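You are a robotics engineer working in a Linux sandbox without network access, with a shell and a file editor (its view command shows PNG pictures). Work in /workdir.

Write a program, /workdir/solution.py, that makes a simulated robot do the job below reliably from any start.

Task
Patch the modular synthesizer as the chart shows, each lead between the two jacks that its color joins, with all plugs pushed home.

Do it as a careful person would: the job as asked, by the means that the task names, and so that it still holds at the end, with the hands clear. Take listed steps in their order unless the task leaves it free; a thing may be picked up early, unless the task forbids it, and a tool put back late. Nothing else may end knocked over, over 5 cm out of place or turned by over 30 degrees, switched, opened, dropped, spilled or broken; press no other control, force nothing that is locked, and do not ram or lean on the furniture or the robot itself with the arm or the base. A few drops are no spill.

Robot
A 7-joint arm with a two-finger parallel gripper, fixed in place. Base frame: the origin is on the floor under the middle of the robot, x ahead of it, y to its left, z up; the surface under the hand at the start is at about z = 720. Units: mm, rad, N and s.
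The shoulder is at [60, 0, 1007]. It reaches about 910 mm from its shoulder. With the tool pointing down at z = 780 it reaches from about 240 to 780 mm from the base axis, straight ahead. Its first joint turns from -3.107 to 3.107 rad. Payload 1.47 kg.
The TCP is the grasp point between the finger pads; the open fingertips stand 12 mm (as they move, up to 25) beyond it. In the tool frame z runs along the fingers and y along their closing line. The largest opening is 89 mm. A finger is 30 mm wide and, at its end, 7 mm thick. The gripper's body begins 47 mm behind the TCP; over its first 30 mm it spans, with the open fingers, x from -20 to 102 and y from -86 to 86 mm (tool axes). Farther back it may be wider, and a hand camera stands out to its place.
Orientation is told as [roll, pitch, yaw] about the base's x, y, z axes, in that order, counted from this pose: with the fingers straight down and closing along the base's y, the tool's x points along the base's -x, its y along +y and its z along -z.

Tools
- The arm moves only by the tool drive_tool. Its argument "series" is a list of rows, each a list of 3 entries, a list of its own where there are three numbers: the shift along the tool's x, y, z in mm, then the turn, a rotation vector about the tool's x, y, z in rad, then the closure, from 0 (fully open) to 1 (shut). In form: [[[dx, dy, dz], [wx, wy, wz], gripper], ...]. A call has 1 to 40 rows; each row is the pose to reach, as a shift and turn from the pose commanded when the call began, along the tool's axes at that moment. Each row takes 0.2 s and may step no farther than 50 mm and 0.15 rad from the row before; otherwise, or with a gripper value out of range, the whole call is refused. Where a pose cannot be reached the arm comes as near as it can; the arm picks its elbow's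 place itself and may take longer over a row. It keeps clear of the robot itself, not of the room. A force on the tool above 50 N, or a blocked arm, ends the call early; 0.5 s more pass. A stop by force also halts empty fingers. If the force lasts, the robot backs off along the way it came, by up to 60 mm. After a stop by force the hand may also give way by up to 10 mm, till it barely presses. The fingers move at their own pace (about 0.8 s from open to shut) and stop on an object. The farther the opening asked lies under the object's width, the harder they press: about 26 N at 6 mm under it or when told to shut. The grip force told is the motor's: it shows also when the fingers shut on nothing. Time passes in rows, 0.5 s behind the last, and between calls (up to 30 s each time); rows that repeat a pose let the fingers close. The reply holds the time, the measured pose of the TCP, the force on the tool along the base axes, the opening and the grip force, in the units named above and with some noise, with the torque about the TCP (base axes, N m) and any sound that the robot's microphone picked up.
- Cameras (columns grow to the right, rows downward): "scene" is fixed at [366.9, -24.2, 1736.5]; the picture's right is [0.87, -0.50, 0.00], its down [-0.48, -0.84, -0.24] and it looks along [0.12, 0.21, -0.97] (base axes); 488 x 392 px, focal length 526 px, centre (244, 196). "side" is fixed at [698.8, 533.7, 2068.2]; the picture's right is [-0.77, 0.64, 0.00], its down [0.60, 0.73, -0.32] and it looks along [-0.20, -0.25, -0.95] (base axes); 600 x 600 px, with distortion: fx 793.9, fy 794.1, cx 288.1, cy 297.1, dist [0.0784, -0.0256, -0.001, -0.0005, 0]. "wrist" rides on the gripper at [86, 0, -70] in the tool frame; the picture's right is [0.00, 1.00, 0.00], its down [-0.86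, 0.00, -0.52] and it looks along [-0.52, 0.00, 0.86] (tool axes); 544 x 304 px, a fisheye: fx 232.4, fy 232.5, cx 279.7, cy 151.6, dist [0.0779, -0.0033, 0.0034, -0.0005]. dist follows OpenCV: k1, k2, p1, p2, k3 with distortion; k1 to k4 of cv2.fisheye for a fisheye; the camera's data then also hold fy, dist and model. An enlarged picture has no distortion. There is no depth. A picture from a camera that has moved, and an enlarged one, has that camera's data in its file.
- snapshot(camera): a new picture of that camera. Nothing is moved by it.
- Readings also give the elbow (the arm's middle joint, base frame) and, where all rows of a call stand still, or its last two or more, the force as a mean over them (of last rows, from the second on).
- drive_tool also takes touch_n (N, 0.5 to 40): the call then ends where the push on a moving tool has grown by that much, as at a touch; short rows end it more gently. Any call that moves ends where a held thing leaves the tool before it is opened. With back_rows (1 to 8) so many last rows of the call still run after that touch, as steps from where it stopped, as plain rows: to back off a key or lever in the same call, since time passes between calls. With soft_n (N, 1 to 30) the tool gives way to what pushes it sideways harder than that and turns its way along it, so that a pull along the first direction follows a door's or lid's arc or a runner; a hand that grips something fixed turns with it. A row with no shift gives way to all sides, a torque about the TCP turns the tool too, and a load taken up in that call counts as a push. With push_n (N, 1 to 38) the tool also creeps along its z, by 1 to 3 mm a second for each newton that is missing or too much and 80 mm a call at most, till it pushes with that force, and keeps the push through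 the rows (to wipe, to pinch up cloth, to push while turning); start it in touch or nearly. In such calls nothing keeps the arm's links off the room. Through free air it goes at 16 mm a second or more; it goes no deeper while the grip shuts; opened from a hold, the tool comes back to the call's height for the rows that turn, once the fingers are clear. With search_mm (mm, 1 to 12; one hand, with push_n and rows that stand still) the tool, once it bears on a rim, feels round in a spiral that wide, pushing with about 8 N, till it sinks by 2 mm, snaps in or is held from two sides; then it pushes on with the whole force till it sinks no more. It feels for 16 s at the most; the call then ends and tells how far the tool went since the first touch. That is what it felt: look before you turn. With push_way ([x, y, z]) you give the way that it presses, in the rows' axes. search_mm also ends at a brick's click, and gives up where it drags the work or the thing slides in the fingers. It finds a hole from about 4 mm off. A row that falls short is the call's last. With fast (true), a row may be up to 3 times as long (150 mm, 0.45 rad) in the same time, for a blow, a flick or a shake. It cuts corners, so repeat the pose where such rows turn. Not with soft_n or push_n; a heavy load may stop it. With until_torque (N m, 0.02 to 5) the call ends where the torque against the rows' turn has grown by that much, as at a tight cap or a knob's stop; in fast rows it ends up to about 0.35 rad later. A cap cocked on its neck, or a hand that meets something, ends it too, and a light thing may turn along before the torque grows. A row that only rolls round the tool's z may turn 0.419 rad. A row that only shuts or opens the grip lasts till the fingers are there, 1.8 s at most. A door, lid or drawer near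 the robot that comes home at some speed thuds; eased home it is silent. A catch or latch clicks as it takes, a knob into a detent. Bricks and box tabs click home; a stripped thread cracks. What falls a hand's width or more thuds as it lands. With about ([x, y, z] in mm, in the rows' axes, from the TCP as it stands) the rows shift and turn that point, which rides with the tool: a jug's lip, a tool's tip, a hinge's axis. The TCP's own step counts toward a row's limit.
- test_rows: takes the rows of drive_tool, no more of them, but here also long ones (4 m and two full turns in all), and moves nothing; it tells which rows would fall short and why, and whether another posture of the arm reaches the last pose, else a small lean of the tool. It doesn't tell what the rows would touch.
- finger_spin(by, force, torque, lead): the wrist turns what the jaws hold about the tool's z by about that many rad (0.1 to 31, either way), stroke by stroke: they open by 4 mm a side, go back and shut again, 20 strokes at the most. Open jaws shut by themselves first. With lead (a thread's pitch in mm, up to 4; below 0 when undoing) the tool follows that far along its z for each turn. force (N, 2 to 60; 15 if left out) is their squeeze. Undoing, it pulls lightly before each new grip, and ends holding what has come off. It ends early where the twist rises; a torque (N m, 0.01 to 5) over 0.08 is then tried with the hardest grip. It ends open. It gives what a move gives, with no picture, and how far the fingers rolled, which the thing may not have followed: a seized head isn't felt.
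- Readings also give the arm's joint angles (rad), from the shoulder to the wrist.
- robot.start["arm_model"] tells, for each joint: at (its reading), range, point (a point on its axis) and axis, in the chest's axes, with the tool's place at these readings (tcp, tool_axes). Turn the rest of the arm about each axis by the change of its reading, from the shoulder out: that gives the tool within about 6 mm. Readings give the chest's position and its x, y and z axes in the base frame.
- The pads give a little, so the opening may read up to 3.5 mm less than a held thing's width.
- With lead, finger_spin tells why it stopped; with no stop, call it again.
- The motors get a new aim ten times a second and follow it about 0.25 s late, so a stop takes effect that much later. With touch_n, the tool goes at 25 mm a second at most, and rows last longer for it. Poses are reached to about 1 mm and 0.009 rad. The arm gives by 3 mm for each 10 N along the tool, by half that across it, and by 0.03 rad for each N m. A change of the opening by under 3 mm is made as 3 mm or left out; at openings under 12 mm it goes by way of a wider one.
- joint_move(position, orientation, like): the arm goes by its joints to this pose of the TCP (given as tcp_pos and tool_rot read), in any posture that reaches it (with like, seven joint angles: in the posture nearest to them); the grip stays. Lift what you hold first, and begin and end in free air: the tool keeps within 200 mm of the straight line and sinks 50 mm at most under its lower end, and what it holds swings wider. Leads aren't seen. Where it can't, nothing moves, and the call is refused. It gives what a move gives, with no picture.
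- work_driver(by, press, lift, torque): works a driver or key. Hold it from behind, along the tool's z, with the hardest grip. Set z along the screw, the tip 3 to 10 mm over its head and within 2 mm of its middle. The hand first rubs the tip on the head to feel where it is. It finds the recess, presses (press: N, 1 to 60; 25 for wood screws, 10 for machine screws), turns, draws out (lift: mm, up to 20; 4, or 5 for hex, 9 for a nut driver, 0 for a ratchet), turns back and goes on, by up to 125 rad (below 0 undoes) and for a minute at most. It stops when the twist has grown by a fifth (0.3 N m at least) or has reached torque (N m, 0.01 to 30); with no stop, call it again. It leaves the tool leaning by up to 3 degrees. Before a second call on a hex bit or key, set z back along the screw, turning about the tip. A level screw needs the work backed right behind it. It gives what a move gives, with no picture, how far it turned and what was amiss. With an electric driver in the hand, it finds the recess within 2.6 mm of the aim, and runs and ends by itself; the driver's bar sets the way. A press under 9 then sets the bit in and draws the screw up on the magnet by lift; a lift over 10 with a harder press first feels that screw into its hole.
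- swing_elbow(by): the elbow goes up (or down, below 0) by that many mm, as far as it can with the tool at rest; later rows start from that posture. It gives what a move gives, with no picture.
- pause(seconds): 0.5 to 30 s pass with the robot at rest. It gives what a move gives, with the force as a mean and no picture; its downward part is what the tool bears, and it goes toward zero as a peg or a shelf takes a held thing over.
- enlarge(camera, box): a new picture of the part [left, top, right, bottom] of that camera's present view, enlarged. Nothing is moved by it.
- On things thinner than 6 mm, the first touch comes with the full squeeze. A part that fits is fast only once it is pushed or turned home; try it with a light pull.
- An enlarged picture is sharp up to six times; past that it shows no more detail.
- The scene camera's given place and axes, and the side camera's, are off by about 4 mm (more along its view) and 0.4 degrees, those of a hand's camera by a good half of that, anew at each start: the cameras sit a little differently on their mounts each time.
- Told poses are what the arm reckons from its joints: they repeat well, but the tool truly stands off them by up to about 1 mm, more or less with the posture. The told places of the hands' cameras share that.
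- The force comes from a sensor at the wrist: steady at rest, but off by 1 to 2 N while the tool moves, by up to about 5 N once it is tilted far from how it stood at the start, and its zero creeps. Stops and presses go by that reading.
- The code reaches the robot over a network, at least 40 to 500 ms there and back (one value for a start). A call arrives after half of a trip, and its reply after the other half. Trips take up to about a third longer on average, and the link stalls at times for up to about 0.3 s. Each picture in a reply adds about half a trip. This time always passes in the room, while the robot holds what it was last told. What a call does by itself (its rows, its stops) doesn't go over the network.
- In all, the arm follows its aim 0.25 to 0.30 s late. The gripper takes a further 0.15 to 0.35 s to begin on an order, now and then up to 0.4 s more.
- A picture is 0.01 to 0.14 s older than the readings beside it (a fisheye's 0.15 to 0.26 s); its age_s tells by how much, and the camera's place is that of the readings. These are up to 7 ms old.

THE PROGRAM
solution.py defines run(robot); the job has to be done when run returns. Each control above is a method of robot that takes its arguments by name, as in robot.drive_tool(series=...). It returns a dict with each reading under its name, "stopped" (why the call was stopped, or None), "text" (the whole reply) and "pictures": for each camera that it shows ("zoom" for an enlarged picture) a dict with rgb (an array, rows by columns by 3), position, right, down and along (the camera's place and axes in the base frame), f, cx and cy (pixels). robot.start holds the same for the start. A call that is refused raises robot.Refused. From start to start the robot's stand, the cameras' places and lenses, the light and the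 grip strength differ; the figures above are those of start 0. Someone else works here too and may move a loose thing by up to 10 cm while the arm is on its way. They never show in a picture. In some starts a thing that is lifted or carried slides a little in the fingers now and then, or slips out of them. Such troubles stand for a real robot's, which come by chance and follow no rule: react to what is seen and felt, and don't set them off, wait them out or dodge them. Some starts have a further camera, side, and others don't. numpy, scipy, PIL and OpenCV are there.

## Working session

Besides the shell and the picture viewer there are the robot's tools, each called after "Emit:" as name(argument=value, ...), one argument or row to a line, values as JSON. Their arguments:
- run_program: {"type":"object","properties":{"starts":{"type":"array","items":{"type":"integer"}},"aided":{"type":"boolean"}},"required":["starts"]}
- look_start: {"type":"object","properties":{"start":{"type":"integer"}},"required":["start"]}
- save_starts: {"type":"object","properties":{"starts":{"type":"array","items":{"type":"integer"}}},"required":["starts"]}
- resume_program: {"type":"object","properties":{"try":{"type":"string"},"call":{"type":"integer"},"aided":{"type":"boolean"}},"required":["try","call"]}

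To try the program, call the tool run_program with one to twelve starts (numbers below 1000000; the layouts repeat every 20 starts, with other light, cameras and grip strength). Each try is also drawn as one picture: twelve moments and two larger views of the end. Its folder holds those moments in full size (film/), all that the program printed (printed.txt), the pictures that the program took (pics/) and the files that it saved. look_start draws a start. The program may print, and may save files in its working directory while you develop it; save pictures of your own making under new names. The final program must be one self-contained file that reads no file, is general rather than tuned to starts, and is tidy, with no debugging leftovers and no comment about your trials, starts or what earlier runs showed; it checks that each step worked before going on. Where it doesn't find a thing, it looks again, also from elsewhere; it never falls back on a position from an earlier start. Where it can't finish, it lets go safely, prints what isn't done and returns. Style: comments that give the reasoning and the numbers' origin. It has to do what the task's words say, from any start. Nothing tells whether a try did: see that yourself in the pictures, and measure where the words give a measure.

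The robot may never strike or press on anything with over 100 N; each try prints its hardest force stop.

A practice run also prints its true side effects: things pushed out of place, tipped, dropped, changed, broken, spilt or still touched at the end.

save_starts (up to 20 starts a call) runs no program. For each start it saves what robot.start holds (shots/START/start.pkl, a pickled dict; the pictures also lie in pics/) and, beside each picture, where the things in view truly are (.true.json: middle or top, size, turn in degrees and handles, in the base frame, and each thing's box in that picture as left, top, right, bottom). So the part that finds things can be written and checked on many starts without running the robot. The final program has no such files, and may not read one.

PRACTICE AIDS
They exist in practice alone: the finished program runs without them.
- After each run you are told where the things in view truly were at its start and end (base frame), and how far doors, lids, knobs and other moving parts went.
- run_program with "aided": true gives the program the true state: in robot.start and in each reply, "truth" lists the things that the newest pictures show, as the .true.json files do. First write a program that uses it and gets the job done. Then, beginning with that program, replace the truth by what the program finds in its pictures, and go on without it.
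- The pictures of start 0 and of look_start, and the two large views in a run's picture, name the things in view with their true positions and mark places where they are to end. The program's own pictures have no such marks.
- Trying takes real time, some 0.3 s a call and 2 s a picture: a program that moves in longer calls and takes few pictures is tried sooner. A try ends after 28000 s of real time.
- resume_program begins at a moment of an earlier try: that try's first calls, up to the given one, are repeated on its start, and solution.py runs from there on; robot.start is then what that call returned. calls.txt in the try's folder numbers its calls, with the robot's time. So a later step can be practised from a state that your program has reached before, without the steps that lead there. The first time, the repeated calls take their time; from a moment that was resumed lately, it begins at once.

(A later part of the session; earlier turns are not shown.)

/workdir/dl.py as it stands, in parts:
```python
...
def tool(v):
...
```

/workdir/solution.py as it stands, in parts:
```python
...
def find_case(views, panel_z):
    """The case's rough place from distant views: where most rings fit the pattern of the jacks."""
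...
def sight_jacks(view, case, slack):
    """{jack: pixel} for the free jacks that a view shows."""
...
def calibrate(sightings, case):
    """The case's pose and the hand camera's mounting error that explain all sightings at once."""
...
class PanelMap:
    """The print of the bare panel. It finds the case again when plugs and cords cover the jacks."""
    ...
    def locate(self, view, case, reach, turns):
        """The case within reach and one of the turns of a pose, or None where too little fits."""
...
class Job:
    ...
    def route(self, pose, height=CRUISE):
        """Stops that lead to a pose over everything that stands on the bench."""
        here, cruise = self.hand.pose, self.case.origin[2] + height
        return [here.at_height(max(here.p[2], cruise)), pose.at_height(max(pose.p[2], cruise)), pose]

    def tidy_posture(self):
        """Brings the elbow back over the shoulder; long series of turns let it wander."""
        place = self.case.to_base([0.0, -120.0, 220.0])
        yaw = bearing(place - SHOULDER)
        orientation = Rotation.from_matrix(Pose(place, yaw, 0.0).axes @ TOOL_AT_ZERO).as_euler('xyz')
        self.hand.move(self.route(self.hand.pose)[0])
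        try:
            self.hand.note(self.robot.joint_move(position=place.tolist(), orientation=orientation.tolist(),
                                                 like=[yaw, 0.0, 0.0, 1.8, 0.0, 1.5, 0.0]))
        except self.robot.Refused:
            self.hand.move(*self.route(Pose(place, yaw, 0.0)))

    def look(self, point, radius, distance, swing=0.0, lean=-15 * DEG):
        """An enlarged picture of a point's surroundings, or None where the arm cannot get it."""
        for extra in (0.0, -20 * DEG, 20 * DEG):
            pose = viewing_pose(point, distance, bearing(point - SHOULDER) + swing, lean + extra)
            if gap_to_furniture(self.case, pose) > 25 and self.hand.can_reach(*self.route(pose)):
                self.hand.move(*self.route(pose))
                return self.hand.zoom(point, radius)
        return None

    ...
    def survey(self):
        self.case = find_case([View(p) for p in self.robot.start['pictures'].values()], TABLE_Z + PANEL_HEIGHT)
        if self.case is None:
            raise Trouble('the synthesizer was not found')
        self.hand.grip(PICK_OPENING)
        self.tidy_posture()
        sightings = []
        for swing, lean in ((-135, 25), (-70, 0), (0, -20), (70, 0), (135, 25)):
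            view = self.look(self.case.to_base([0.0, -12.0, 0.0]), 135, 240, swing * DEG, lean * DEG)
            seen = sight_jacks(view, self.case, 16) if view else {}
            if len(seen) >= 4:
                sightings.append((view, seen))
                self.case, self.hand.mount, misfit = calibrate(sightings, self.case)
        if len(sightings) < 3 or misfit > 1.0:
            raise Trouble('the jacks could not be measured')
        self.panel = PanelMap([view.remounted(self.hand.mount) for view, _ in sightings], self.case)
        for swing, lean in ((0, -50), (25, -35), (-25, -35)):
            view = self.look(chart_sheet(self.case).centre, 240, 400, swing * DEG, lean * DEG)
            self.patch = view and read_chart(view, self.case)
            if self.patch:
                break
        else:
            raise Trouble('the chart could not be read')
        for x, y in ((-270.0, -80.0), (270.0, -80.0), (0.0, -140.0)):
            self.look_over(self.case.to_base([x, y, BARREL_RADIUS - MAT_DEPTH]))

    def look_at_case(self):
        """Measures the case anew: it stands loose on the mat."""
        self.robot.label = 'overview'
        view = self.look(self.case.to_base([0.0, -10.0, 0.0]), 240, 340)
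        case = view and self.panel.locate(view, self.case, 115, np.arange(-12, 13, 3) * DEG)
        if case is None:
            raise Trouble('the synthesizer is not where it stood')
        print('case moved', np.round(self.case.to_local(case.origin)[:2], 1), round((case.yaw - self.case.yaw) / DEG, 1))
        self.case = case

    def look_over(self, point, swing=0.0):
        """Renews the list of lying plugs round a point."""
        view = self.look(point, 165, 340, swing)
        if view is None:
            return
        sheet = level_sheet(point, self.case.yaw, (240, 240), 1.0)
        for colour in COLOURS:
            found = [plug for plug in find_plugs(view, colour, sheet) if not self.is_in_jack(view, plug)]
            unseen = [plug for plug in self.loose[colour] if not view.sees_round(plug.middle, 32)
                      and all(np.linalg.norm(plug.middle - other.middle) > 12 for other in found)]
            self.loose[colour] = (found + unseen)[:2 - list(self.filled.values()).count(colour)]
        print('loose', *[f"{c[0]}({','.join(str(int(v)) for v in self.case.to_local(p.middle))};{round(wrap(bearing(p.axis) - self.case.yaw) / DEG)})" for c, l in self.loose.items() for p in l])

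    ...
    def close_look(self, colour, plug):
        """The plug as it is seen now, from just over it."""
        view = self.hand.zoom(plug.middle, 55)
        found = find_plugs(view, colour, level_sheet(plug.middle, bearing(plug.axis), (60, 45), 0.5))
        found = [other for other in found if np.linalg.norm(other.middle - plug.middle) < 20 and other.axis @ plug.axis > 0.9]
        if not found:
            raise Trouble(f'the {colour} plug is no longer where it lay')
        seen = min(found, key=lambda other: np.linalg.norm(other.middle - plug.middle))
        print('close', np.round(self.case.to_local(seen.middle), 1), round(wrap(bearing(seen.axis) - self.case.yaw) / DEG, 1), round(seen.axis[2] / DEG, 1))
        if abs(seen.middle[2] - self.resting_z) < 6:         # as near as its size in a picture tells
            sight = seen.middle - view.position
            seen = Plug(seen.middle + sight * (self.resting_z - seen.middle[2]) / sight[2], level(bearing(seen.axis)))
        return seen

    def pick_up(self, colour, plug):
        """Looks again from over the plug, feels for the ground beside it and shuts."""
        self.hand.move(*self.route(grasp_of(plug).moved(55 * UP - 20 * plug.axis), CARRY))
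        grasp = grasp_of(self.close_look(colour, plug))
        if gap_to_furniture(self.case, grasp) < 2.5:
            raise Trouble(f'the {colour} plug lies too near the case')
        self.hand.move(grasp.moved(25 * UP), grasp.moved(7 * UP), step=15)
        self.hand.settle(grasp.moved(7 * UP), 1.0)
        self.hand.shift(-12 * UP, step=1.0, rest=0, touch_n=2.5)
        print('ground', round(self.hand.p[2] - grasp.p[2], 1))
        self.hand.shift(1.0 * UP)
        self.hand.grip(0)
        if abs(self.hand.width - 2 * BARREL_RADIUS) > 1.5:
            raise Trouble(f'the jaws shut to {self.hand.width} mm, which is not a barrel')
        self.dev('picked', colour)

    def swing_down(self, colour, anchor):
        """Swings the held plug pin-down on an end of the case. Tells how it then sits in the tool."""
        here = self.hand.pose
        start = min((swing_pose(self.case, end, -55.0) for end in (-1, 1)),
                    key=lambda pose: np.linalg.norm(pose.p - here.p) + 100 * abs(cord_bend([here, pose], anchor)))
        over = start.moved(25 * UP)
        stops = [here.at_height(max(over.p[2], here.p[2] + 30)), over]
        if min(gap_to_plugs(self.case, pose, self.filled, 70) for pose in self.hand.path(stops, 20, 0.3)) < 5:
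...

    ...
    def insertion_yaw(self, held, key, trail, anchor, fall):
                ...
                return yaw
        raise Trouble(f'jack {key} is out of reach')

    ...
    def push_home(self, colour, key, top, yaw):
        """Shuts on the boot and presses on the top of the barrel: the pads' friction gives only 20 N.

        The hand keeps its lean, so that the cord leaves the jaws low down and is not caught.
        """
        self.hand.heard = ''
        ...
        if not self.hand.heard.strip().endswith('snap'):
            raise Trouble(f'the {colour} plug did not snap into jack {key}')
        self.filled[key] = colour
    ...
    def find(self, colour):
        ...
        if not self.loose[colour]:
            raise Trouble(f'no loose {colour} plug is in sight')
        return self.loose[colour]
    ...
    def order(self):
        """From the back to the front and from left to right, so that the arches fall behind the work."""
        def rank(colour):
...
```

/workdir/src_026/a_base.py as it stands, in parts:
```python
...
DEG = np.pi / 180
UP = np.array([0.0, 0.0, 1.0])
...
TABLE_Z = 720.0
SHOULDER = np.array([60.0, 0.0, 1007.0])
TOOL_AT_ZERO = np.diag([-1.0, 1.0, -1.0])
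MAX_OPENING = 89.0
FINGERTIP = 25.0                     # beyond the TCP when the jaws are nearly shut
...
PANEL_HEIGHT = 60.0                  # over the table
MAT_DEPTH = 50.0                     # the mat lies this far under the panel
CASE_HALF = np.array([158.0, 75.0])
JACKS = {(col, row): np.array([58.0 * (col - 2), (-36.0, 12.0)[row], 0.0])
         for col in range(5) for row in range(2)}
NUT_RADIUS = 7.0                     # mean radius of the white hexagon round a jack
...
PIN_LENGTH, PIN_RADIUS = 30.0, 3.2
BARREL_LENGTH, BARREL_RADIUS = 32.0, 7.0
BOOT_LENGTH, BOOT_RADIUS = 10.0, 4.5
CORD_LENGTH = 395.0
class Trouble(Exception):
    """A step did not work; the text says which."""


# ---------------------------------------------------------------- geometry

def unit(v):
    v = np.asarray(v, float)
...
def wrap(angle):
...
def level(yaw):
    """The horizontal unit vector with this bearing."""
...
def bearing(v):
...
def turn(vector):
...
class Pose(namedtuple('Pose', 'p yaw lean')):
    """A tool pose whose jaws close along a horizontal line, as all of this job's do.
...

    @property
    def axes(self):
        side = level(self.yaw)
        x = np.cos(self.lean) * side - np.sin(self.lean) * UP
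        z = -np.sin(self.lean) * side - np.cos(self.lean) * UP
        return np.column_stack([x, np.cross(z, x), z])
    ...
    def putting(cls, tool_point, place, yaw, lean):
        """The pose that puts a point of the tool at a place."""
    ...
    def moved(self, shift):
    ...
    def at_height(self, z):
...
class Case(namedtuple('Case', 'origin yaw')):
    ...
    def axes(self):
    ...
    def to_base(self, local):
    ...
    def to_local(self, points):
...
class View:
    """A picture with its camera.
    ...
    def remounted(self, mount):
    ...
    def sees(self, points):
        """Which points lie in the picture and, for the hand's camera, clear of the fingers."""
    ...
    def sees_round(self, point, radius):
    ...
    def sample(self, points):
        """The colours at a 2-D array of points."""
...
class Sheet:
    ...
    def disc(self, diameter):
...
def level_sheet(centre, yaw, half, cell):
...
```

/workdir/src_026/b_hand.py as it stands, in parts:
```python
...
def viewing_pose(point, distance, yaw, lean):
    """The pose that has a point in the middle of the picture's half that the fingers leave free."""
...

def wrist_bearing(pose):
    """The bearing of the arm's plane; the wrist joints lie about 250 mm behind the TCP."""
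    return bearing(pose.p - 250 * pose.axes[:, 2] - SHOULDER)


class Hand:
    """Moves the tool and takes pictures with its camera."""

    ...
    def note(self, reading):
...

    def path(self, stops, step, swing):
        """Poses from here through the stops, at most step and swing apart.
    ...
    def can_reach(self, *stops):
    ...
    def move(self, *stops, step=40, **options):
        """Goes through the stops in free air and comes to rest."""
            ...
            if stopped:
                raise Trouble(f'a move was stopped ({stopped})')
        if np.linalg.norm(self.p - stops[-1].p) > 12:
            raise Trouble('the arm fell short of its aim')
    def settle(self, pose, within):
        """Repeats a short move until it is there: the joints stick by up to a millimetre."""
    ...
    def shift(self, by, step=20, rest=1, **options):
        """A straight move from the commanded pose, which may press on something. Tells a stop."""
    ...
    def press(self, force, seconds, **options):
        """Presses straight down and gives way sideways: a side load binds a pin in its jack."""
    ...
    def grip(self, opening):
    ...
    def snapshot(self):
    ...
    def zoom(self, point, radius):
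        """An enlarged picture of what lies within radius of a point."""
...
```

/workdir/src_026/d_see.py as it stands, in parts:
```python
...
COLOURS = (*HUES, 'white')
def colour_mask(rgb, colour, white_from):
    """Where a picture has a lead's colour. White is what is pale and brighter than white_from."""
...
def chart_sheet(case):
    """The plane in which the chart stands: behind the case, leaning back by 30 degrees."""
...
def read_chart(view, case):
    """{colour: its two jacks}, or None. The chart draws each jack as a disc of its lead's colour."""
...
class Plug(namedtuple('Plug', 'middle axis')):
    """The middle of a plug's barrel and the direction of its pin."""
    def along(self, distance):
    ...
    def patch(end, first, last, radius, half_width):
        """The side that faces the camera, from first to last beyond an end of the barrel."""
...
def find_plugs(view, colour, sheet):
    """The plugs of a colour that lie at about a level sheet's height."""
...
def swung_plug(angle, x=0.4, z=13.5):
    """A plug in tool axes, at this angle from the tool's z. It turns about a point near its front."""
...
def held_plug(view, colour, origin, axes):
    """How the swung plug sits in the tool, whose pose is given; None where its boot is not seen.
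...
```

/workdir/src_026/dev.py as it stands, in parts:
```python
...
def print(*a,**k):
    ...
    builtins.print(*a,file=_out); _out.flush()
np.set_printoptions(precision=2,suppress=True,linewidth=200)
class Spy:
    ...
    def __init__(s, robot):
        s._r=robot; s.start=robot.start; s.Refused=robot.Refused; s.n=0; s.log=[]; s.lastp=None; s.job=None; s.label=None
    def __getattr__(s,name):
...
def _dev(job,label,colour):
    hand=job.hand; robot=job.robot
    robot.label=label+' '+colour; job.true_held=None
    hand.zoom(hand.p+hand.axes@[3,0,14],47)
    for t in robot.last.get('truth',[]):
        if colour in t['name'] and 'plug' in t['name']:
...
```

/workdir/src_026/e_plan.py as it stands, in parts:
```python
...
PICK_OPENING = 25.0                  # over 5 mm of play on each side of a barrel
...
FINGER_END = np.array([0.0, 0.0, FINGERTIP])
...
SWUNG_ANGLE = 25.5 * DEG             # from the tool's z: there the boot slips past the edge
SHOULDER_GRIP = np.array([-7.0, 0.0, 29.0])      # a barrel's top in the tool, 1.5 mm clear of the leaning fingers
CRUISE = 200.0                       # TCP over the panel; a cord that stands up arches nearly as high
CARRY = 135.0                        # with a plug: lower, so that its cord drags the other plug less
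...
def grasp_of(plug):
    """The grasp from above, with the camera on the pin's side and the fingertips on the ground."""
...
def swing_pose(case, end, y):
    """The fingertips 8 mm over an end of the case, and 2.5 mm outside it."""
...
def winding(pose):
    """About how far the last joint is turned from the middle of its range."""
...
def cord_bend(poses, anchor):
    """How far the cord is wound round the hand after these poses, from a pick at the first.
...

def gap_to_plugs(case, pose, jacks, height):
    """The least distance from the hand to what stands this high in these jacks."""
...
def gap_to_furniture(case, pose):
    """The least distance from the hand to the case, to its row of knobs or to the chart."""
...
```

View /workdir/v/a.png

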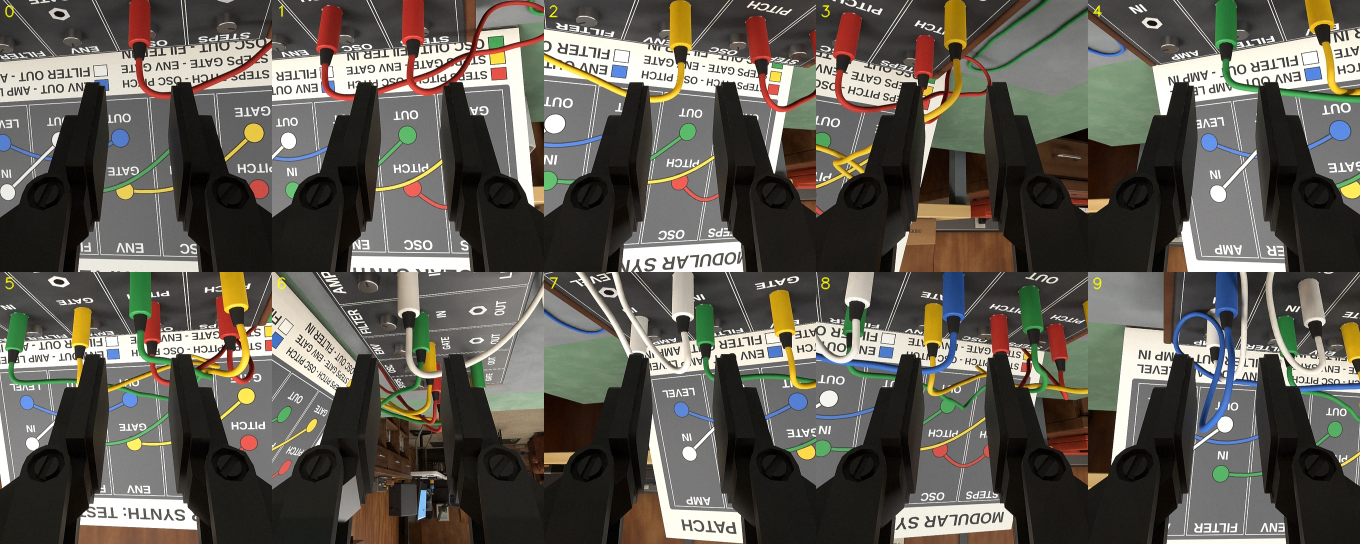

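```bash
cd /workdir && python3 - <<'E'
p='src/b_hand.py'; s=open(p).read()
s=s.replace('''def wrist_bearing(pose):
    """The bearing of the arm's plane; the wrist joints lie about 250 mm behind the TCP."""
    return bearing(pose.p - 250 * pose.axes[:, 2] - SHOULDER)
''','''def to_wrist(pose):
    """From the shoulder to the wrist joints, which lie about 250 mm behind the TCP."""
    return pose.p - 250 * pose.axes[:, 2] - SHOULDER


def wrist_bearing(pose):
    """The bearing of the arm's plane."""
    return bearing(to_wrist(pose))


def in_reach(pose):
    """The pose, leaning towards the robot by as much as it takes to reach it."""
    towards = np.sign(level(pose.yaw) @ (SHOULDER - pose.p))
    for extra in np.arange(0, 36, 5) * DEG:
        leaning = pose._replace(lean=pose.lean + towards * extra)
        if np.linalg.norm(to_wrist(leaning)) < WRIST_REACH:
            break
    return leaning
''')
s=s.replace("""                raise Trouble(f'a move was stopped ({stopped})')
        if np.linalg.norm(self.p - stops[-1].p) > 12:""","""                raise Stopped(f'a move was stopped ({stopped})')
        if np.linalg.norm(self.p - stops[-1].p) > 12:""")
s=s.replace('''    def path(self, stops, step, swing):''','''    @property
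    def holds_barrel(self):
        return self.closure == 1 and abs(self.width - 2 * BARREL_RADIUS) < 1.5

    def path(self, stops, step, swing):''')
open(p,'w').write(s)

p='src/a_base.py'; s=open(p).read()
s=s.replace("TOOL_AT_ZERO =","WRIST_REACH = 670.0                  # from the shoulder, with the elbow still a little bent\nTOOL_AT_ZERO =")
s=s.replace('''    """A step did not work; the text says which."""
''','''    """A step did not work; the text says which."""


class Stopped(Trouble):
    """A move through free air ended early."""
''')
open(p,'w').write(s)

p='src/d_see.py'; s=open(p).read()
s=s.rstrip()+'''


# ---------------------------------------------------------------- what is at a jack

def cords_near(view, jack):
    """The points round a free jack that cords hide from a camera straight over it."""
    sheet = level_sheet(jack, 0.0, (48, 48), 0.5)
    rgb = view.sample(sheet.points)
    panel, white = np.percentile(rgb.max(2), [35, 98])
    mask = np.max([colour_mask(rgb, colour, (panel + white) / 2) for colour in COLOURS], 0)
    mask[np.linalg.norm(sheet.points - jack, axis=2) < NUT_RADIUS + 2.5] = 0
    # Opening drops the print (2 mm) and leaves the cords (4 mm).
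    count, labels, stats, _ = cv2.connectedComponentsWithStats(cv2.morphologyEx(mask, cv2.MORPH_OPEN, sheet.disc(3)))
    large = [label for label in range(1, count) if stats[label, cv2.CC_STAT_AREA] * sheet.cell ** 2 > 45]
    return sheet.points[np.isin(labels, large)]


def standing_height(view, colour, jack):
    """How far a plug in a jack stands out of it, as seen aslant; None where none is seen there."""
    near = level(bearing(view.position - jack))
    heights = np.arange(-6, 72, 0.5)
    points = (jack + BOOT_RADIUS * near + heights[:, None, None] * UP
              + np.outer(np.linspace(-2.5, 2.5, 7), np.cross(UP, near)))
    if not view.sees(points).all():
        return None
    rgb = view.sample(points)
    coloured = colour_mask(rgb, colour, 0.55 * np.percentile(rgb.max(2), 75)).mean(1)
    # The barrel has its colour from end to end, and the boot over it has none.
    guesses = np.arange(-5, 30, 0.5)
    scores = [coloured[(heights > low) & (heights <= low + BARREL_LENGTH)].mean()
              - coloured[(heights > low + BARREL_LENGTH) & (heights < low + BARREL_LENGTH + 6)].mean()
              for low in guesses]
    return guesses[np.argmax(scores)] if max(scores) > 0.65 else None


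'''
open(p,'w').write(s)

p='src/e_plan.py'; s=open(p).read()
s=s.replace("# TCP over the panel; a cord that stands up arches nearly as high","# TCP over the panel, well over the cords' arches")
s=s.replace('''def gap_to_plugs(''','''def orbit(start, end, anchor, side):
    """Places from start to end that lead round an anchor, never opposite the given side of it."""
    first, last = (wrap(bearing(p - anchor) - bearing(side)) for p in (start, end))
    radii = [np.linalg.norm((p - anchor)[:2]) for p in (start, end)]
    count = int(abs(last - first) / (35 * DEG)) + 2
    return [anchor * [1, 1, 0] + np.interp(f, [0, 1], radii) * level(bearing(side) + first + f * (last - first))
            + np.interp(f, [0, 0.5], [start[2], end[2]]) * UP for f in np.arange(1, count + 1) / count]


def gap_to_plugs(''')
open(p,'w').write(s)
E
cat > src/f_job.py <<'E'
# ---------------------------------------------------------------- the job

class Job:
    def __init__(self, robot):
        self.robot = robot
        self.hand = Hand(robot)
        self.case = self.panel = self.patch = None
        self.loose = {colour: [] for colour in COLOURS}      # where lying plugs were last seen
        self.filled = {}                                     # jack: colour of the plug that stands in it
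        self.home = set()                                    # jacks whose plug is pushed home
        self.sides = {}                                      # jack: the yaw at which it got its plug
        self.taken_from = None                               # the grasp of the plug in the hand

    def on_mat(self, x, y):
        """Where the middle of a plug is that lies on the mat."""
        return self.case.to_base([x, y, BARREL_RADIUS - MAT_DEPTH])

    def gap(self, pose):
        """The least distance from the hand to anything that stands firm."""
        return min(gap_to_furniture(self.case, pose),
                   gap_to_plugs(self.case, pose, self.filled, BARREL_LENGTH + BOOT_LENGTH))

    # ---- getting about

    def route(self, pose, height=CRUISE):
        """Stops that lead to a pose over everything that stands on the bench."""
        cruise = self.case.origin[2] + height
        return [in_reach(end.at_height(max(end.p[2], cruise))) for end in (self.hand.pose, pose)] + [pose]

    def rise(self):
        """Takes the open hand up from among the cords. One that lies on a finger would pull out its plug."""
        x, y, _ = self.hand.axes.T
        for aside in (x, y, -y, -x):
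            try:
                if self.hand.p[2] < self.case.origin[2] + CARRY:
                    self.hand.move(self.route(self.hand.pose, CARRY + 15)[0], step=10, touch_n=3)
                return
            except Stopped:
                dbg('HOOKED', self.hand.force)
                self.hand.shift(-12 * UP, touch_n=3)
                self.hand.shift(35 * level(bearing(aside)), touch_n=3)
        raise Trouble('the hand is caught in a cord')

    def tidy_posture(self):
        """Brings the elbow back over the shoulder; long series of turns let it wander."""
        place = self.case.to_base([0.0, -120.0, 220.0])
        yaw = bearing(place - SHOULDER)
        orientation = Rotation.from_matrix(Pose(place, yaw, 0.0).axes @ TOOL_AT_ZERO).as_euler('xyz')
        self.rise()
        self.hand.move(self.route(self.hand.pose)[0])
        try:
            self.hand.note(self.robot.joint_move(position=place.tolist(), orientation=orientation.tolist(),
                                                 like=[yaw, 0.0, 0.0, 1.8, 0.0, 1.5, 0.0]))
        except self.robot.Refused:
            self.hand.move(*self.route(Pose(place, yaw, 0.0)))

    def look(self, point, radius, distance, swing=0.0, lean=-15 * DEG):
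        """An enlarged picture of a point's surroundings, or None where the arm cannot get it."""
        for extra in (0.0, -20 * DEG, 20 * DEG):
            pose = viewing_pose(point, distance, bearing(point - SHOULDER) + swing, lean + extra)
            if gap_to_furniture(self.case, pose) > 25 and self.hand.can_reach(*self.route(pose)):
                self.hand.move(*self.route(pose))
                return self.hand.zoom(point, radius)
        return None

    # ---- the survey

    def search_for_case(self):
        """The fixed cameras' view of the case; where the arm hides it, from other places of the arm."""
        views = [View(picture) for picture in self.robot.start['pictures'].values()]
        for swing in np.array([0, 45, -45, 80, -80, 0]) * DEG:
            case = find_case(views, TABLE_Z + PANEL_HEIGHT)
            if case:
                return case
            self.hand.move(Pose(SHOULDER + 380 * level(swing) + 60 * UP, swing, -25 * DEG))
            views = [self.hand.snapshot(), View(self.robot.snapshot(camera='scene')['pictures']['scene'])]
        raise Trouble('the synthesizer was not found')

    def survey(self):
        self.case = self.search_for_case()
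        self.hand.grip(PICK_OPENING)
        self.tidy_posture()
        sightings = []
        for swing, lean in ((-135, 25), (-70, 0), (0, -20), (70, 0), (135, 25)):
            view = self.look(self.case.to_base([0.0, -12.0, 0.0]), 135, 240, swing * DEG, lean * DEG)
            seen = sight_jacks(view, self.case, 16) if view else {}
            if len(seen) >= 4:
                sightings.append((view, seen))
                self.case, self.hand.mount, misfit = calibrate(sightings, self.case)
        if len(sightings) < 3 or misfit > 1.0:
            raise Trouble('the jacks could not be measured')
        self.panel = PanelMap([view.remounted(self.hand.mount) for view, _ in sightings], self.case)
        for swing, lean in ((0, -50), (25, -35), (-25, -35)):
            view = self.look(chart_sheet(self.case).centre, 240, 400, swing * DEG, lean * DEG)
            self.patch = view and read_chart(view, self.case)
            if self.patch:
                break
        else:
            raise Trouble('the chart could not be read')
        for x, y in ((-270, -80), (270, -80), (0, -140)):
            self.look_over(self.on_mat(x, y))

    def look_at_case(self):
        """Measures the case anew: it stands loose on the mat."""
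        for swing in (0, 60, -60):
            self.robot.label = 'overview'
            view = self.look(self.case.to_base([0.0, -10.0, 0.0]), 240, 340, swing * DEG)
            case = view and self.panel.locate(view, self.case, 115, np.arange(-24, 25, 3) * DEG)
            if case:
                dbg('case moved', np.round(self.case.to_local(case.origin)[:2], 1), round((case.yaw - self.case.yaw) / DEG, 1))
                self.case = case
                return
        raise Trouble('the synthesizer is not where it stood')

    def look_over(self, point, swing=0.0):
        """Renews the list of lying plugs round a point at the height of their axes."""
        view = self.look(point, 165, 340, swing)
        if view is None:
            return
        sheet = level_sheet(point, self.case.yaw, (240, 240), 1.0)
        for colour in COLOURS:
            found = [plug for plug in find_plugs(view, colour, sheet) if not self.is_in_jack(view, plug)
                     and abs(plug.middle[2] - self.resting_heights(plug.middle)[0]) < 25]
            unseen = [plug for plug in self.loose[colour] if not view.sees_round(plug.middle, 32)
                      and all(np.linalg.norm(plug.middle - other.middle) > 20 for other in found)]
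            self.loose[colour] = (found + unseen)[:2 - list(self.filled.values()).count(colour)]
        dbg('loose', *[f"{c[0]}({','.join(str(int(v)) for v in self.case.to_local(p.middle))};{round(wrap(bearing(p.axis) - self.case.yaw) / DEG)})" for c, l in self.loose.items() for p in l])

    def resting_heights(self, place):
        """How high the axis of a lying plug may be there: on the panel, else on the mat or the table."""
        on_panel = np.all(np.abs(self.case.to_local(place)[:2]) < CASE_HALF)
        return self.case.origin[2] + BARREL_RADIUS - np.array([0.0] if on_panel else [MAT_DEPTH, PANEL_HEIGHT])

    def is_in_jack(self, view, plug):
        sight = unit(plug.middle - view.position)
        return any(np.linalg.norm(np.cross(self.case.jack(key) + BARREL_LENGTH / 2 * UP - view.position, sight)) < 12
                   for key in self.filled)

    def find(self, colour):
        """The lying plugs of a colour, freshly seen: where they lay, else all round the case and on it."""
        places = [self.on_mat(x, y) for x, y in ((0, -140), (-270, -60), (270, -60), (-240, 80), (240, 80))]
        places += [self.case.to_base([x, 0.0, BARREL_RADIUS]) for x in (-70.0, 70.0)]
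        places += [self.on_mat(x, y) for x, y in ((0, 120), (-400, -130), (400, -130), (-180, -220), (180, -220))]
        if self.loose[colour]:
            last = np.mean([plug.middle for plug in self.loose[colour]], 0)
            places = sorted([last, *places], key=lambda place: np.linalg.norm(place - last))
        wanted = 2 - list(self.filled.values()).count(colour)
        for swing in (0, 60):
            for count, place in enumerate(places, 1):
                self.look_over(place, swing * DEG)
                if len(self.loose[colour]) >= (wanted if count < 4 else 1):
                    return self.loose[colour]
        raise Trouble(f'no loose {colour} plug is in sight')

    # ---- taking a plug

    def close_look(self, colour, plug):
        """The plug as it is seen now, from just over it."""
        view = self.hand.zoom(plug.middle, 55)
        found = find_plugs(view, colour, level_sheet(plug.middle, bearing(plug.axis), (60, 45), 0.5))
        found = [other for other in found
                 if np.linalg.norm(other.middle - plug.middle) < 22 and other.axis @ plug.axis > 0.9]
        if not found:
            raise Trouble(f'the {colour} plug is no longer where it lay')
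        seen = min(found, key=lambda other: np.linalg.norm(other.middle - plug.middle))
        dbg('close', np.round(self.case.to_local(seen.middle), 1), round(wrap(bearing(seen.axis) - self.case.yaw) / DEG, 1), round(seen.axis[2] / DEG, 1))
        over_ground = min(seen.middle[2] - self.resting_heights(seen.middle), key=abs)
        if abs(over_ground) < 6:                             # as near as its size in a picture tells
            sight = seen.middle - view.position
            seen = Plug(seen.middle - sight * over_ground / sight[2], level(bearing(seen.axis)))
        return seen

    def pick_up(self, colour, plug):
        """Looks again from over the plug, feels for the ground beside it and shuts."""
        self.hand.move(*self.route(grasp_of(plug).moved(55 * UP - 20 * plug.axis), CARRY))
        grasp = grasp_of(self.close_look(colour, plug))
        if self.gap(grasp.moved(3 * UP)) < 2.5:
            raise Trouble(f'the {colour} plug lies too near the case')
        self.hand.move(grasp.moved(25 * UP), grasp.moved(7 * UP), step=15, touch_n=8)
        self.hand.settle(grasp.moved(7 * UP), 1.0)
        self.hand.shift(-12 * UP, step=1.0, rest=0, touch_n=2.5)
        dbg('ground', round(self.hand.p[2] - grasp.p[2], 1))
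        self.hand.shift(1.0 * UP)
        self.taken_from = self.hand.pose
        self.hand.grip(0)
        if not self.hand.holds_barrel:
            self.hand.grip(PICK_OPENING)
            raise Trouble(f'the jaws did not shut on the {colour} barrel')
        self.dev('picked', colour)

    def put_back(self):
        """Lays what the hand holds where it came from, leaning so that a swung plug has least to fall."""
        pose = Pose.putting(FINGER_END, self.taken_from.p - (FINGERTIP - 45) * UP, self.taken_from.yaw, -30 * DEG)
        pose = pose if self.gap(pose.moved(-35 * UP)) > 5 else self.taken_from.moved(45 * UP)
        self.hand.shift(35 * UP, touch_n=12)
        self.haul(*self.route(pose, CARRY))
        self.hand.shift(-42 * UP, step=2.0, rest=0, touch_n=2.5)

    def haul(self, *stops):
        """Moves with a plug in the hand, slowly: a caught cord drags the case off with 8 N."""
        self.hand.move(*stops, step=30, touch_n=4)

    def swing_down(self, colour, anchor):
        """Swings the held plug pin-down on an end of the case. Tells how it then sits in the tool."""
        here = self.hand.pose
        start = min((swing_pose(self.case, end, -55.0) for end in (-1, 1)),
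                    key=lambda pose: np.linalg.norm(pose.p - here.p) + 100 * abs(cord_bend([here, pose], anchor)))
        over = start.moved(25 * UP)
        stops = [here.at_height(max(over.p[2], here.p[2] + 30)), over]
        if min(gap_to_plugs(self.case, pose, self.filled, 70) for pose in self.hand.path(stops, 20, 0.3)) < 5:
            stops = self.route(over, CARRY)
        self.haul(*stops)
        self.hand.move(start, step=25)
        self.hand.settle(start, 0.7)
        # The boot pushes the arm out and up, so the way down slants in, and is then made good.
        x, _, z = start.axes.T
        blocked = (self.hand.shift(16 * z, step=2.5, rest=0, touch_n=25)
                   or self.hand.shift(28 * z - 4 * x, step=2.0, touch_n=25))
        for _ in range(0 if blocked else 3):
            miss = (start.p + 40 * z - self.hand.p) @ start.axes
            dbg('miss', np.round(miss, 1), np.round(self.hand.force @ start.axes, 1))
            if abs(miss[0]) < 0.8 and miss[2] < 3:
                break
            self.hand.shift(np.clip(miss[0], -2, 2) * x + np.clip(miss[2] - 1.5, 0, 4) * z, step=1.5)
        self.hand.shift(10 * x, step=5, rest=0)
        self.hand.shift(-45 * z, step=15)
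        self.dev('swung', colour)
        held = self.look_at_held(colour)
        if blocked or held is None:
            raise Trouble(f'the {colour} plug did not swing down')
        return held

    def look_at_held(self, colour):
        if not self.hand.holds_barrel:
            raise Trouble(f'the {colour} plug has slipped out')
        view = self.hand.zoom(self.hand.p + self.hand.axes @ [3.0, 0.0, 14.0], 47)
        held = held_plug(view, colour, self.hand.p, self.hand.axes)
        dbg('seen', held and '({:.1f},{:.1f}) {:.1f}'.format(*held.along(10.0)[::2], held.angle / DEG))
        return held

    # ---- putting it in

    def insertion_yaw(self, held, key, wish):
        """From which side to lean in: clear of the upright plugs, within reach, and then as wished."""
        others = [other for other in self.filled if other != key]

        def deep(yaw):
            return Pose.putting(held.tip, self.case.jack(key) - 20 * UP, yaw, held.angle)

        def cost(yaw):
            pose = deep(yaw)
            gaps = [gap_to_plugs(self.case, pose, others, height) for height in (44, 80)]
            stretch = np.linalg.norm(to_wrist(pose.moved(-90 * pose.axes[:, 2])))      # as the hand leaves
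            faults = [gaps[0] < 4, abs(winding(pose)) > 166 * DEG, stretch > WRIST_REACH]
            return 1000 * sum(faults) + wish(pose) / DEG - min(gaps[1], 15)

        for yaw in sorted(self.case.yaw + np.arange(0, 360, 10) * DEG, key=cost):
            if self.hand.can_reach(*self.route(deep(yaw))):
                dbg('yaw', round(wrap(yaw - self.case.yaw) / DEG))
                return yaw
        raise Trouble(f'jack {key} is out of reach')

    def carry(self, hover, anchor, fall):
        """Brings the held plug high over its jack. A second plug lays its lead's arch to the side of fall."""
        raised, above, _ = self.route(hover, CARRY)
        places = [(3 * raised.p + above.p) / 4, above.p]     # the hand turns early, while the cord is drawn out
        if fall is not None:
            places = orbit(raised.p, hover.at_height(self.case.origin[2] + CRUISE).p + 60 * fall, anchor, fall)
        self.haul(raised, *[in_reach(hover._replace(p=place)) for place in places])

    def aim(self, colour, key, held, yaw):
        """Measures the case and the held plug once more, and stops with the pin 25 mm over the jack."""
        self.robot.label = 'above ' + colour
        view = self.hand.snapshot()
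        case = (self.panel.locate(view, self.case, 12, np.arange(-2, 3, 2) * DEG)
                or self.panel.locate(view, self.case, 115, np.arange(-24, 25, 3) * DEG))
        dbg('case', case and np.round(self.case.to_local(case.jack(key)) - JACKS[key], 1)[:2])
        self.case = case or self.case
        hover = Pose.putting(held.tip, self.case.jack(key) + 25 * UP, yaw, held.angle)
        self.haul(in_reach(hover.moved(45 * UP)), hover)
        self.dev('hover', colour)
        return self.look_at_held(colour) or held

    def wipe(self, key, held, yaw, cords):
        """Pushes a cord off the jack with the pin, from the side: under the barrel it would stop the plug."""
        jack = self.case.jack(key)

        def low(offset):
            return Pose.putting(held.tip, jack + offset + 1.5 * UP, yaw, held.angle)

        def room(way):
            offsets = (26 * way, -14 * way)
            if (min(gap_to_plugs(self.case, low(offset), self.filled, 44) for offset in offsets) < 3
                    or max(self.case.to_local(jack + offset)[1] for offset in offsets) > 24):      # the knobs
                return 0.0
            return np.linalg.norm(cords - (jack + 26 * way), axis=1).min()

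        way = max((level(angle) for angle in np.arange(0, 360, 15) * DEG), key=room)
        dbg('WIPE', round(wrap(bearing(way) - self.case.yaw) / DEG), round(room(way)))
        if room(way) > 12:
            self.haul(low(26 * way).moved(45 * UP), low(26 * way), low(-14 * way), low(0 * way).moved(1.5 * UP))

    def insert(self, colour, key, held, yaw):
        """Slides the pin in as far as it goes freely. Tells how far the plug then stands out, or None."""
        jack = self.case.jack(key)

        def tip():
            return self.hand.p + self.hand.axes @ held.tip - jack

        start = Pose.putting(held.tip, jack + min(tip()[2], 8.0) * UP, yaw, held.angle)
        self.hand.move(start, step=10, touch_n=8)
        self.hand.settle(start, 0.7)
        self.hand.shift(-(tip()[2] + 14) * UP, step=1.0, rest=0, touch_n=3)
        dbg('touch', np.round(tip() @ turn(yaw * UP), 1))
        if tip()[2] > -8:
            self.hand.press(6, 1.0)
        if tip()[2] > -5:
            self.dev('touch', colour)
            self.hand.shift(np.zeros(3), rest=2, push_n=8, search_mm=7, push_way=(-UP @ self.hand.axes).tolist())
            dbg('search', np.round(tip() @ turn(yaw * UP), 1))
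        if tip()[2] > -5:
            return None
        # A pin that leans by over 4 degrees binds. Where the hand found the hole tells to which side.
        off = tip() @ level(yaw)
        for by in np.copysign(DEG, -off) * np.array([0.0, np.clip(abs(off) / 0.55, 4, 12), 4.0, -14.0]):
            if by:
                dbg('RELEAN', round(by / DEG))
                self.hand.press(1, 0.6)
                mouth = (jack - self.hand.p) @ self.hand.axes
                self.hand.move(Pose.putting(mouth, jack, self.hand.pose.yaw, self.hand.pose.lean + by))
                held = swung_plug(held.angle + by, *held.along(10.0)[::2])
            for force in (8, 14):
                self.hand.press(force, 1.6)
                dbg('deep', np.round(tip() @ turn(yaw * UP), 1))
                if tip()[2] < -16 and self.hand.holds_barrel:
                    self.hand.press(2, 0.8)
                    self.dev('in', colour)
                    return PIN_LENGTH + tip()[2]
        return None

    def push_home(self, colour, key, height):
        """Shuts on the boot and presses on the top of the barrel: the pads' friction gives only 20 N.

        The hand keeps its lean, so that the cord leaves the jaws low down and is not caught.
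        """
        jack, heard = self.case.jack(key), len(self.hand.heard)
        for _ in range(4):
            self.hand.grip(PICK_OPENING)
            self.hand.move(self.boot_pose(key, height), step=10, touch_n=6)
            self.hand.grip(0)
            dbg('boot', self.hand.width)
            if 5 < self.hand.width < 11:
                break
            height += np.copysign(3.5, self.hand.width - 8)  # it was the barrel, or the cord
        self.dev('boot', colour)
        if 5 < self.hand.width < 11:
            for force in (8, 22, 30, 38):
                self.hand.press(force, 2.0)
                height = (self.hand.p + self.hand.axes @ SHOULDER_GRIP - jack)[2] + 1.5 - BARREL_LENGTH
                dbg('push', force, round(height, 1), self.hand.heard[heard:])
                if 'snap' in self.hand.heard[heard:] or not -5 < height < (16 if force > 8 else 28):
                    break
            self.hand.press(2, 1.6)
        self.hand.grip(PICK_OPENING)
        self.hand.shift(-60 * self.hand.axes[:, 2], step=5, rest=0, touch_n=3)
        self.dev('home', colour)
        self.rise()
        if not self.hand.heard[heard:].endswith('snap'):
            raise Trouble(f'the {colour} plug did not snap into jack {key}')
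        self.home.add(key)

    def boot_pose(self, key, height):
        return Pose.putting(SHOULDER_GRIP, self.case.jack(key) + (height + BARREL_LENGTH) * UP,
                            self.sides[key], SWUNG_ANGLE)

    # ---- one plug, from the mat to its jack

    def plug_one(self, colour):
        self.tidy_posture()
        self.look_at_case()
        # The inner plug goes first, and to the farther jack if the cord allows: that leaves it untwisted.
        plugs = sorted(self.find(colour), key=lambda plug: (self.gap(grasp_of(plug).moved(3 * UP)) < 2.5,
                                                            np.linalg.norm(plug.middle - self.case.origin)))
        plug, other = plugs[0], plugs[-1]
        free = sorted((key for key in self.patch[colour] if key not in self.filled),
                      key=lambda key: np.linalg.norm(self.case.jack(key) - other.middle))
        key = free[-1] if np.linalg.norm(self.case.jack(free[-1]) - other.middle) < CORD_LENGTH - 45 else free[0]
        anchor, fall = other.along(-80.0), None              # where the cord has to go from the hand
        if len(free) == 1:
            anchor = self.case.jack(next(mate for mate in self.patch[colour] if mate != key))
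            fall = unit(np.cross(UP, anchor - self.case.jack(key)))
            fall *= np.sign(fall @ self.case.axes[:, 1]) or 1
        dbg('=====', colour, key)
        self.robot.label = 'jack'
        view = self.look(self.case.jack(key), 70, 300)
        cords = cords_near(view, self.case.jack(key)) if view else np.zeros((0, 3))
        crossed = (np.linalg.norm(cords - self.case.jack(key), axis=1) < 12).any()

        self.pick_up(colour, plug)
        self.loose[colour] = [lying for lying in self.loose[colour] if lying is not plug]
        trail = [self.hand.pose]
        held = self.swing_down(colour, anchor)
        trail.append(self.hand.pose)

        def wish(pose):
            """The cord should not be wound round the hand, and should leave it on the side of the fall."""
            bend = abs(cord_bend([*trail, pose], anchor))
            return bend if fall is None else abs(wrap(pose.yaw - bearing(-fall))) + 3 * max(bend - 105 * DEG, 0)

        yaw = self.sides[key] = self.insertion_yaw(held, key, wish)
        self.carry(Pose.putting(held.tip, self.case.jack(key) + 25 * UP, yaw, held.angle), anchor, fall)
        for _ in range(2):
            held = self.aim(colour, key, held, yaw)
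            if crossed:
                self.wipe(key, held, yaw, cords)
            height = self.insert(colour, key, held, yaw)
            if height is not None:
                self.filled[key] = colour
                return self.push_home(colour, key, height)
            self.hand.shift(30 * UP, step=3, touch_n=15)
            self.haul(self.route(self.hand.pose, CARRY)[0])
        raise Trouble(f'the {colour} plug did not go into jack {key}')

    # ---- the whole

    def inspect(self):
        """Looks at the panel from three sides. Tells how far each plug that is not home stands out."""
        self.tidy_posture()
        self.look_at_case()
        seen = {key: [] for key in self.sides}
        colours = {key: colour for colour in COLOURS for key in self.patch[colour]}
        for swing, lean in ((-135, 25), (0, -50), (135, 25)):
            self.robot.label = 'inspect'
            view = self.look(self.case.to_base([0.0, -12.0, 20.0]), 160, 300, swing * DEG, lean * DEG)
            for key in seen if view else ():
                seen[key].append(standing_height(view, colours[key], self.case.jack(key)))
        dbg('INSPECT', seen)
        out = {}
        for key, heights in seen.items():
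            heights = [height for height in heights if height is not None]
            self.filled.pop(key, None)
            if heights or (key in self.home and 'pop' not in self.hand.heard):
                self.filled[key] = colours[key]
            # Seen to about 1.5 mm; a plug that has come loose stands out by 10.
            if heights and (np.median(heights) > 6 or key not in self.home):
                out[key] = np.median(heights)
        self.home = {key for key in self.home if key in self.filled and key not in out}
        self.hand.heard = ''
        return out

    def set_right(self):
        """After a mishap and at the end: frees the hand, and pushes home what stands out."""
        if self.hand.closure == 1 and self.hand.width > 2:
            try:
                self.put_back()
            except Trouble as trouble:
                print(trouble)
        self.hand.grip(PICK_OPENING)
        for key, height in self.inspect().items():
            near = self.boot_pose(key, height)
            near = near.moved(25 * level(near.yaw) + 25 * UP)
            self.hand.move(*self.route(near.moved(50 * UP)))
            self.hand.move(near, touch_n=4)
            self.push_home(self.filled[key], key, height)

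    def order(self):
        """From the back to the front and from left to right, so that the arches fall behind the work."""
        def rank(colour):
            x, y, _ = np.mean([JACKS[key] for key in self.patch[colour]], 0)
            return -y, x

        return sorted(COLOURS, key=rank)

    def patch_all(self):
        """Works through the leads. One that keeps failing is left until the others are done."""
        failures = dict.fromkeys(COLOURS, 0)
        in_doubt, checked, mishaps = False, False, 0
        while mishaps < 12:
            waiting = [colour for colour in self.order() if not self.filled.keys() >= set(self.patch[colour])]
            colour = min(waiting, key=lambda colour: failures[colour] // 3, default=None)
            try:
                if in_doubt or 'pop' in self.hand.heard or (colour is None and not checked):
                    colour, in_doubt = None, False
                    self.set_right()
                    checked = True
                elif colour is None:
                    return
                else:
                    checked = False
                    self.plug_one(colour)
            except (Trouble, self.robot.Refused) as trouble:
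                print(f'Trying again: {trouble}.')
                in_doubt, mishaps = True, mishaps + 1
                if colour:
                    failures[colour] += 1

    def leave(self):
        """Lets go and takes the hand up, away from the synthesizer."""
        self.hand.grip(PICK_OPENING)
        if self.case:
            self.tidy_posture()

    def unfinished(self):
        if self.patch is None:
            return ['every plug']
        return [f'the {colour} plug for jack {key}' for colour in COLOURS for key in self.patch[colour]
                if key not in self.home]


def run(robot):
    job = Job(robot)
    robot.job = job
    for step in (job.survey, job.patch_all):
        try:
            step()
        except (Trouble, robot.Refused) as trouble:
            print(f'Giving up: {trouble}.')
            break
    try:
        job.leave()
    except (Trouble, robot.Refused) as trouble:
        print(f'The hand could not withdraw: {trouble}.')
    left = job.unfinished()
    print('Not done: ' + ', '.join(left) + '.' if left else 'All ten plugs are home.')
E
python3 - <<'E'
p='/workdir/src/dev.py'; s=open(p).read()
s=s.replace("np.set_printoptions","dbg=print\nbody=run\nnp.set_printoptions",1)
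s=s.replace("""    robot.label=label+' '+colour; job.true_held=None
    hand.zoom(hand.p+hand.axes@[3,0,14],47)
""","""    if label in ('picked','swung','hover','boot','in') and not robot.start.get('truth'): return
    if label in ('picked','swung','boot'): return
    robot.label=label+' '+colour; job.true_held=None
    hand.zoom(hand.p+hand.axes@([3,0,14] if label!='home' else [-7,0,95]),47)
""")
s=s.replace("s.job=None; s.label=None","s.job=None; s.label=None")
open(p,'w').write(s)
E
cat > e1.py <<'E'
E
cat > o2.sh <<'E'
#!/bin/bash
# o2.sh run [starts]: one line per plug
r=$1; shift
for d in $(ls -d /workdir/runs/${r}_start*); do
 s=${d##*start}; if [ -n "$1" ] && [[ ! " $* " =~ " $s " ]]; then continue; fi
 echo "--- $s"; /workdir/o.sh ${r}_start$s 300 | grep -v -e ^loose -e ^case -e ^miss -e '^T in' | sed 's/np.float64//g' | tr '\n' '|' | sed 's/=====/\n==/g; s/  */ /g; s/\[ /[/g; s/ \]/]/g'; echo; done
E
./b.sh && python3 -c "
import solution" && python3 -m pyflakes solution.py 2>/dev/null | head
```

```text
(no output)
```

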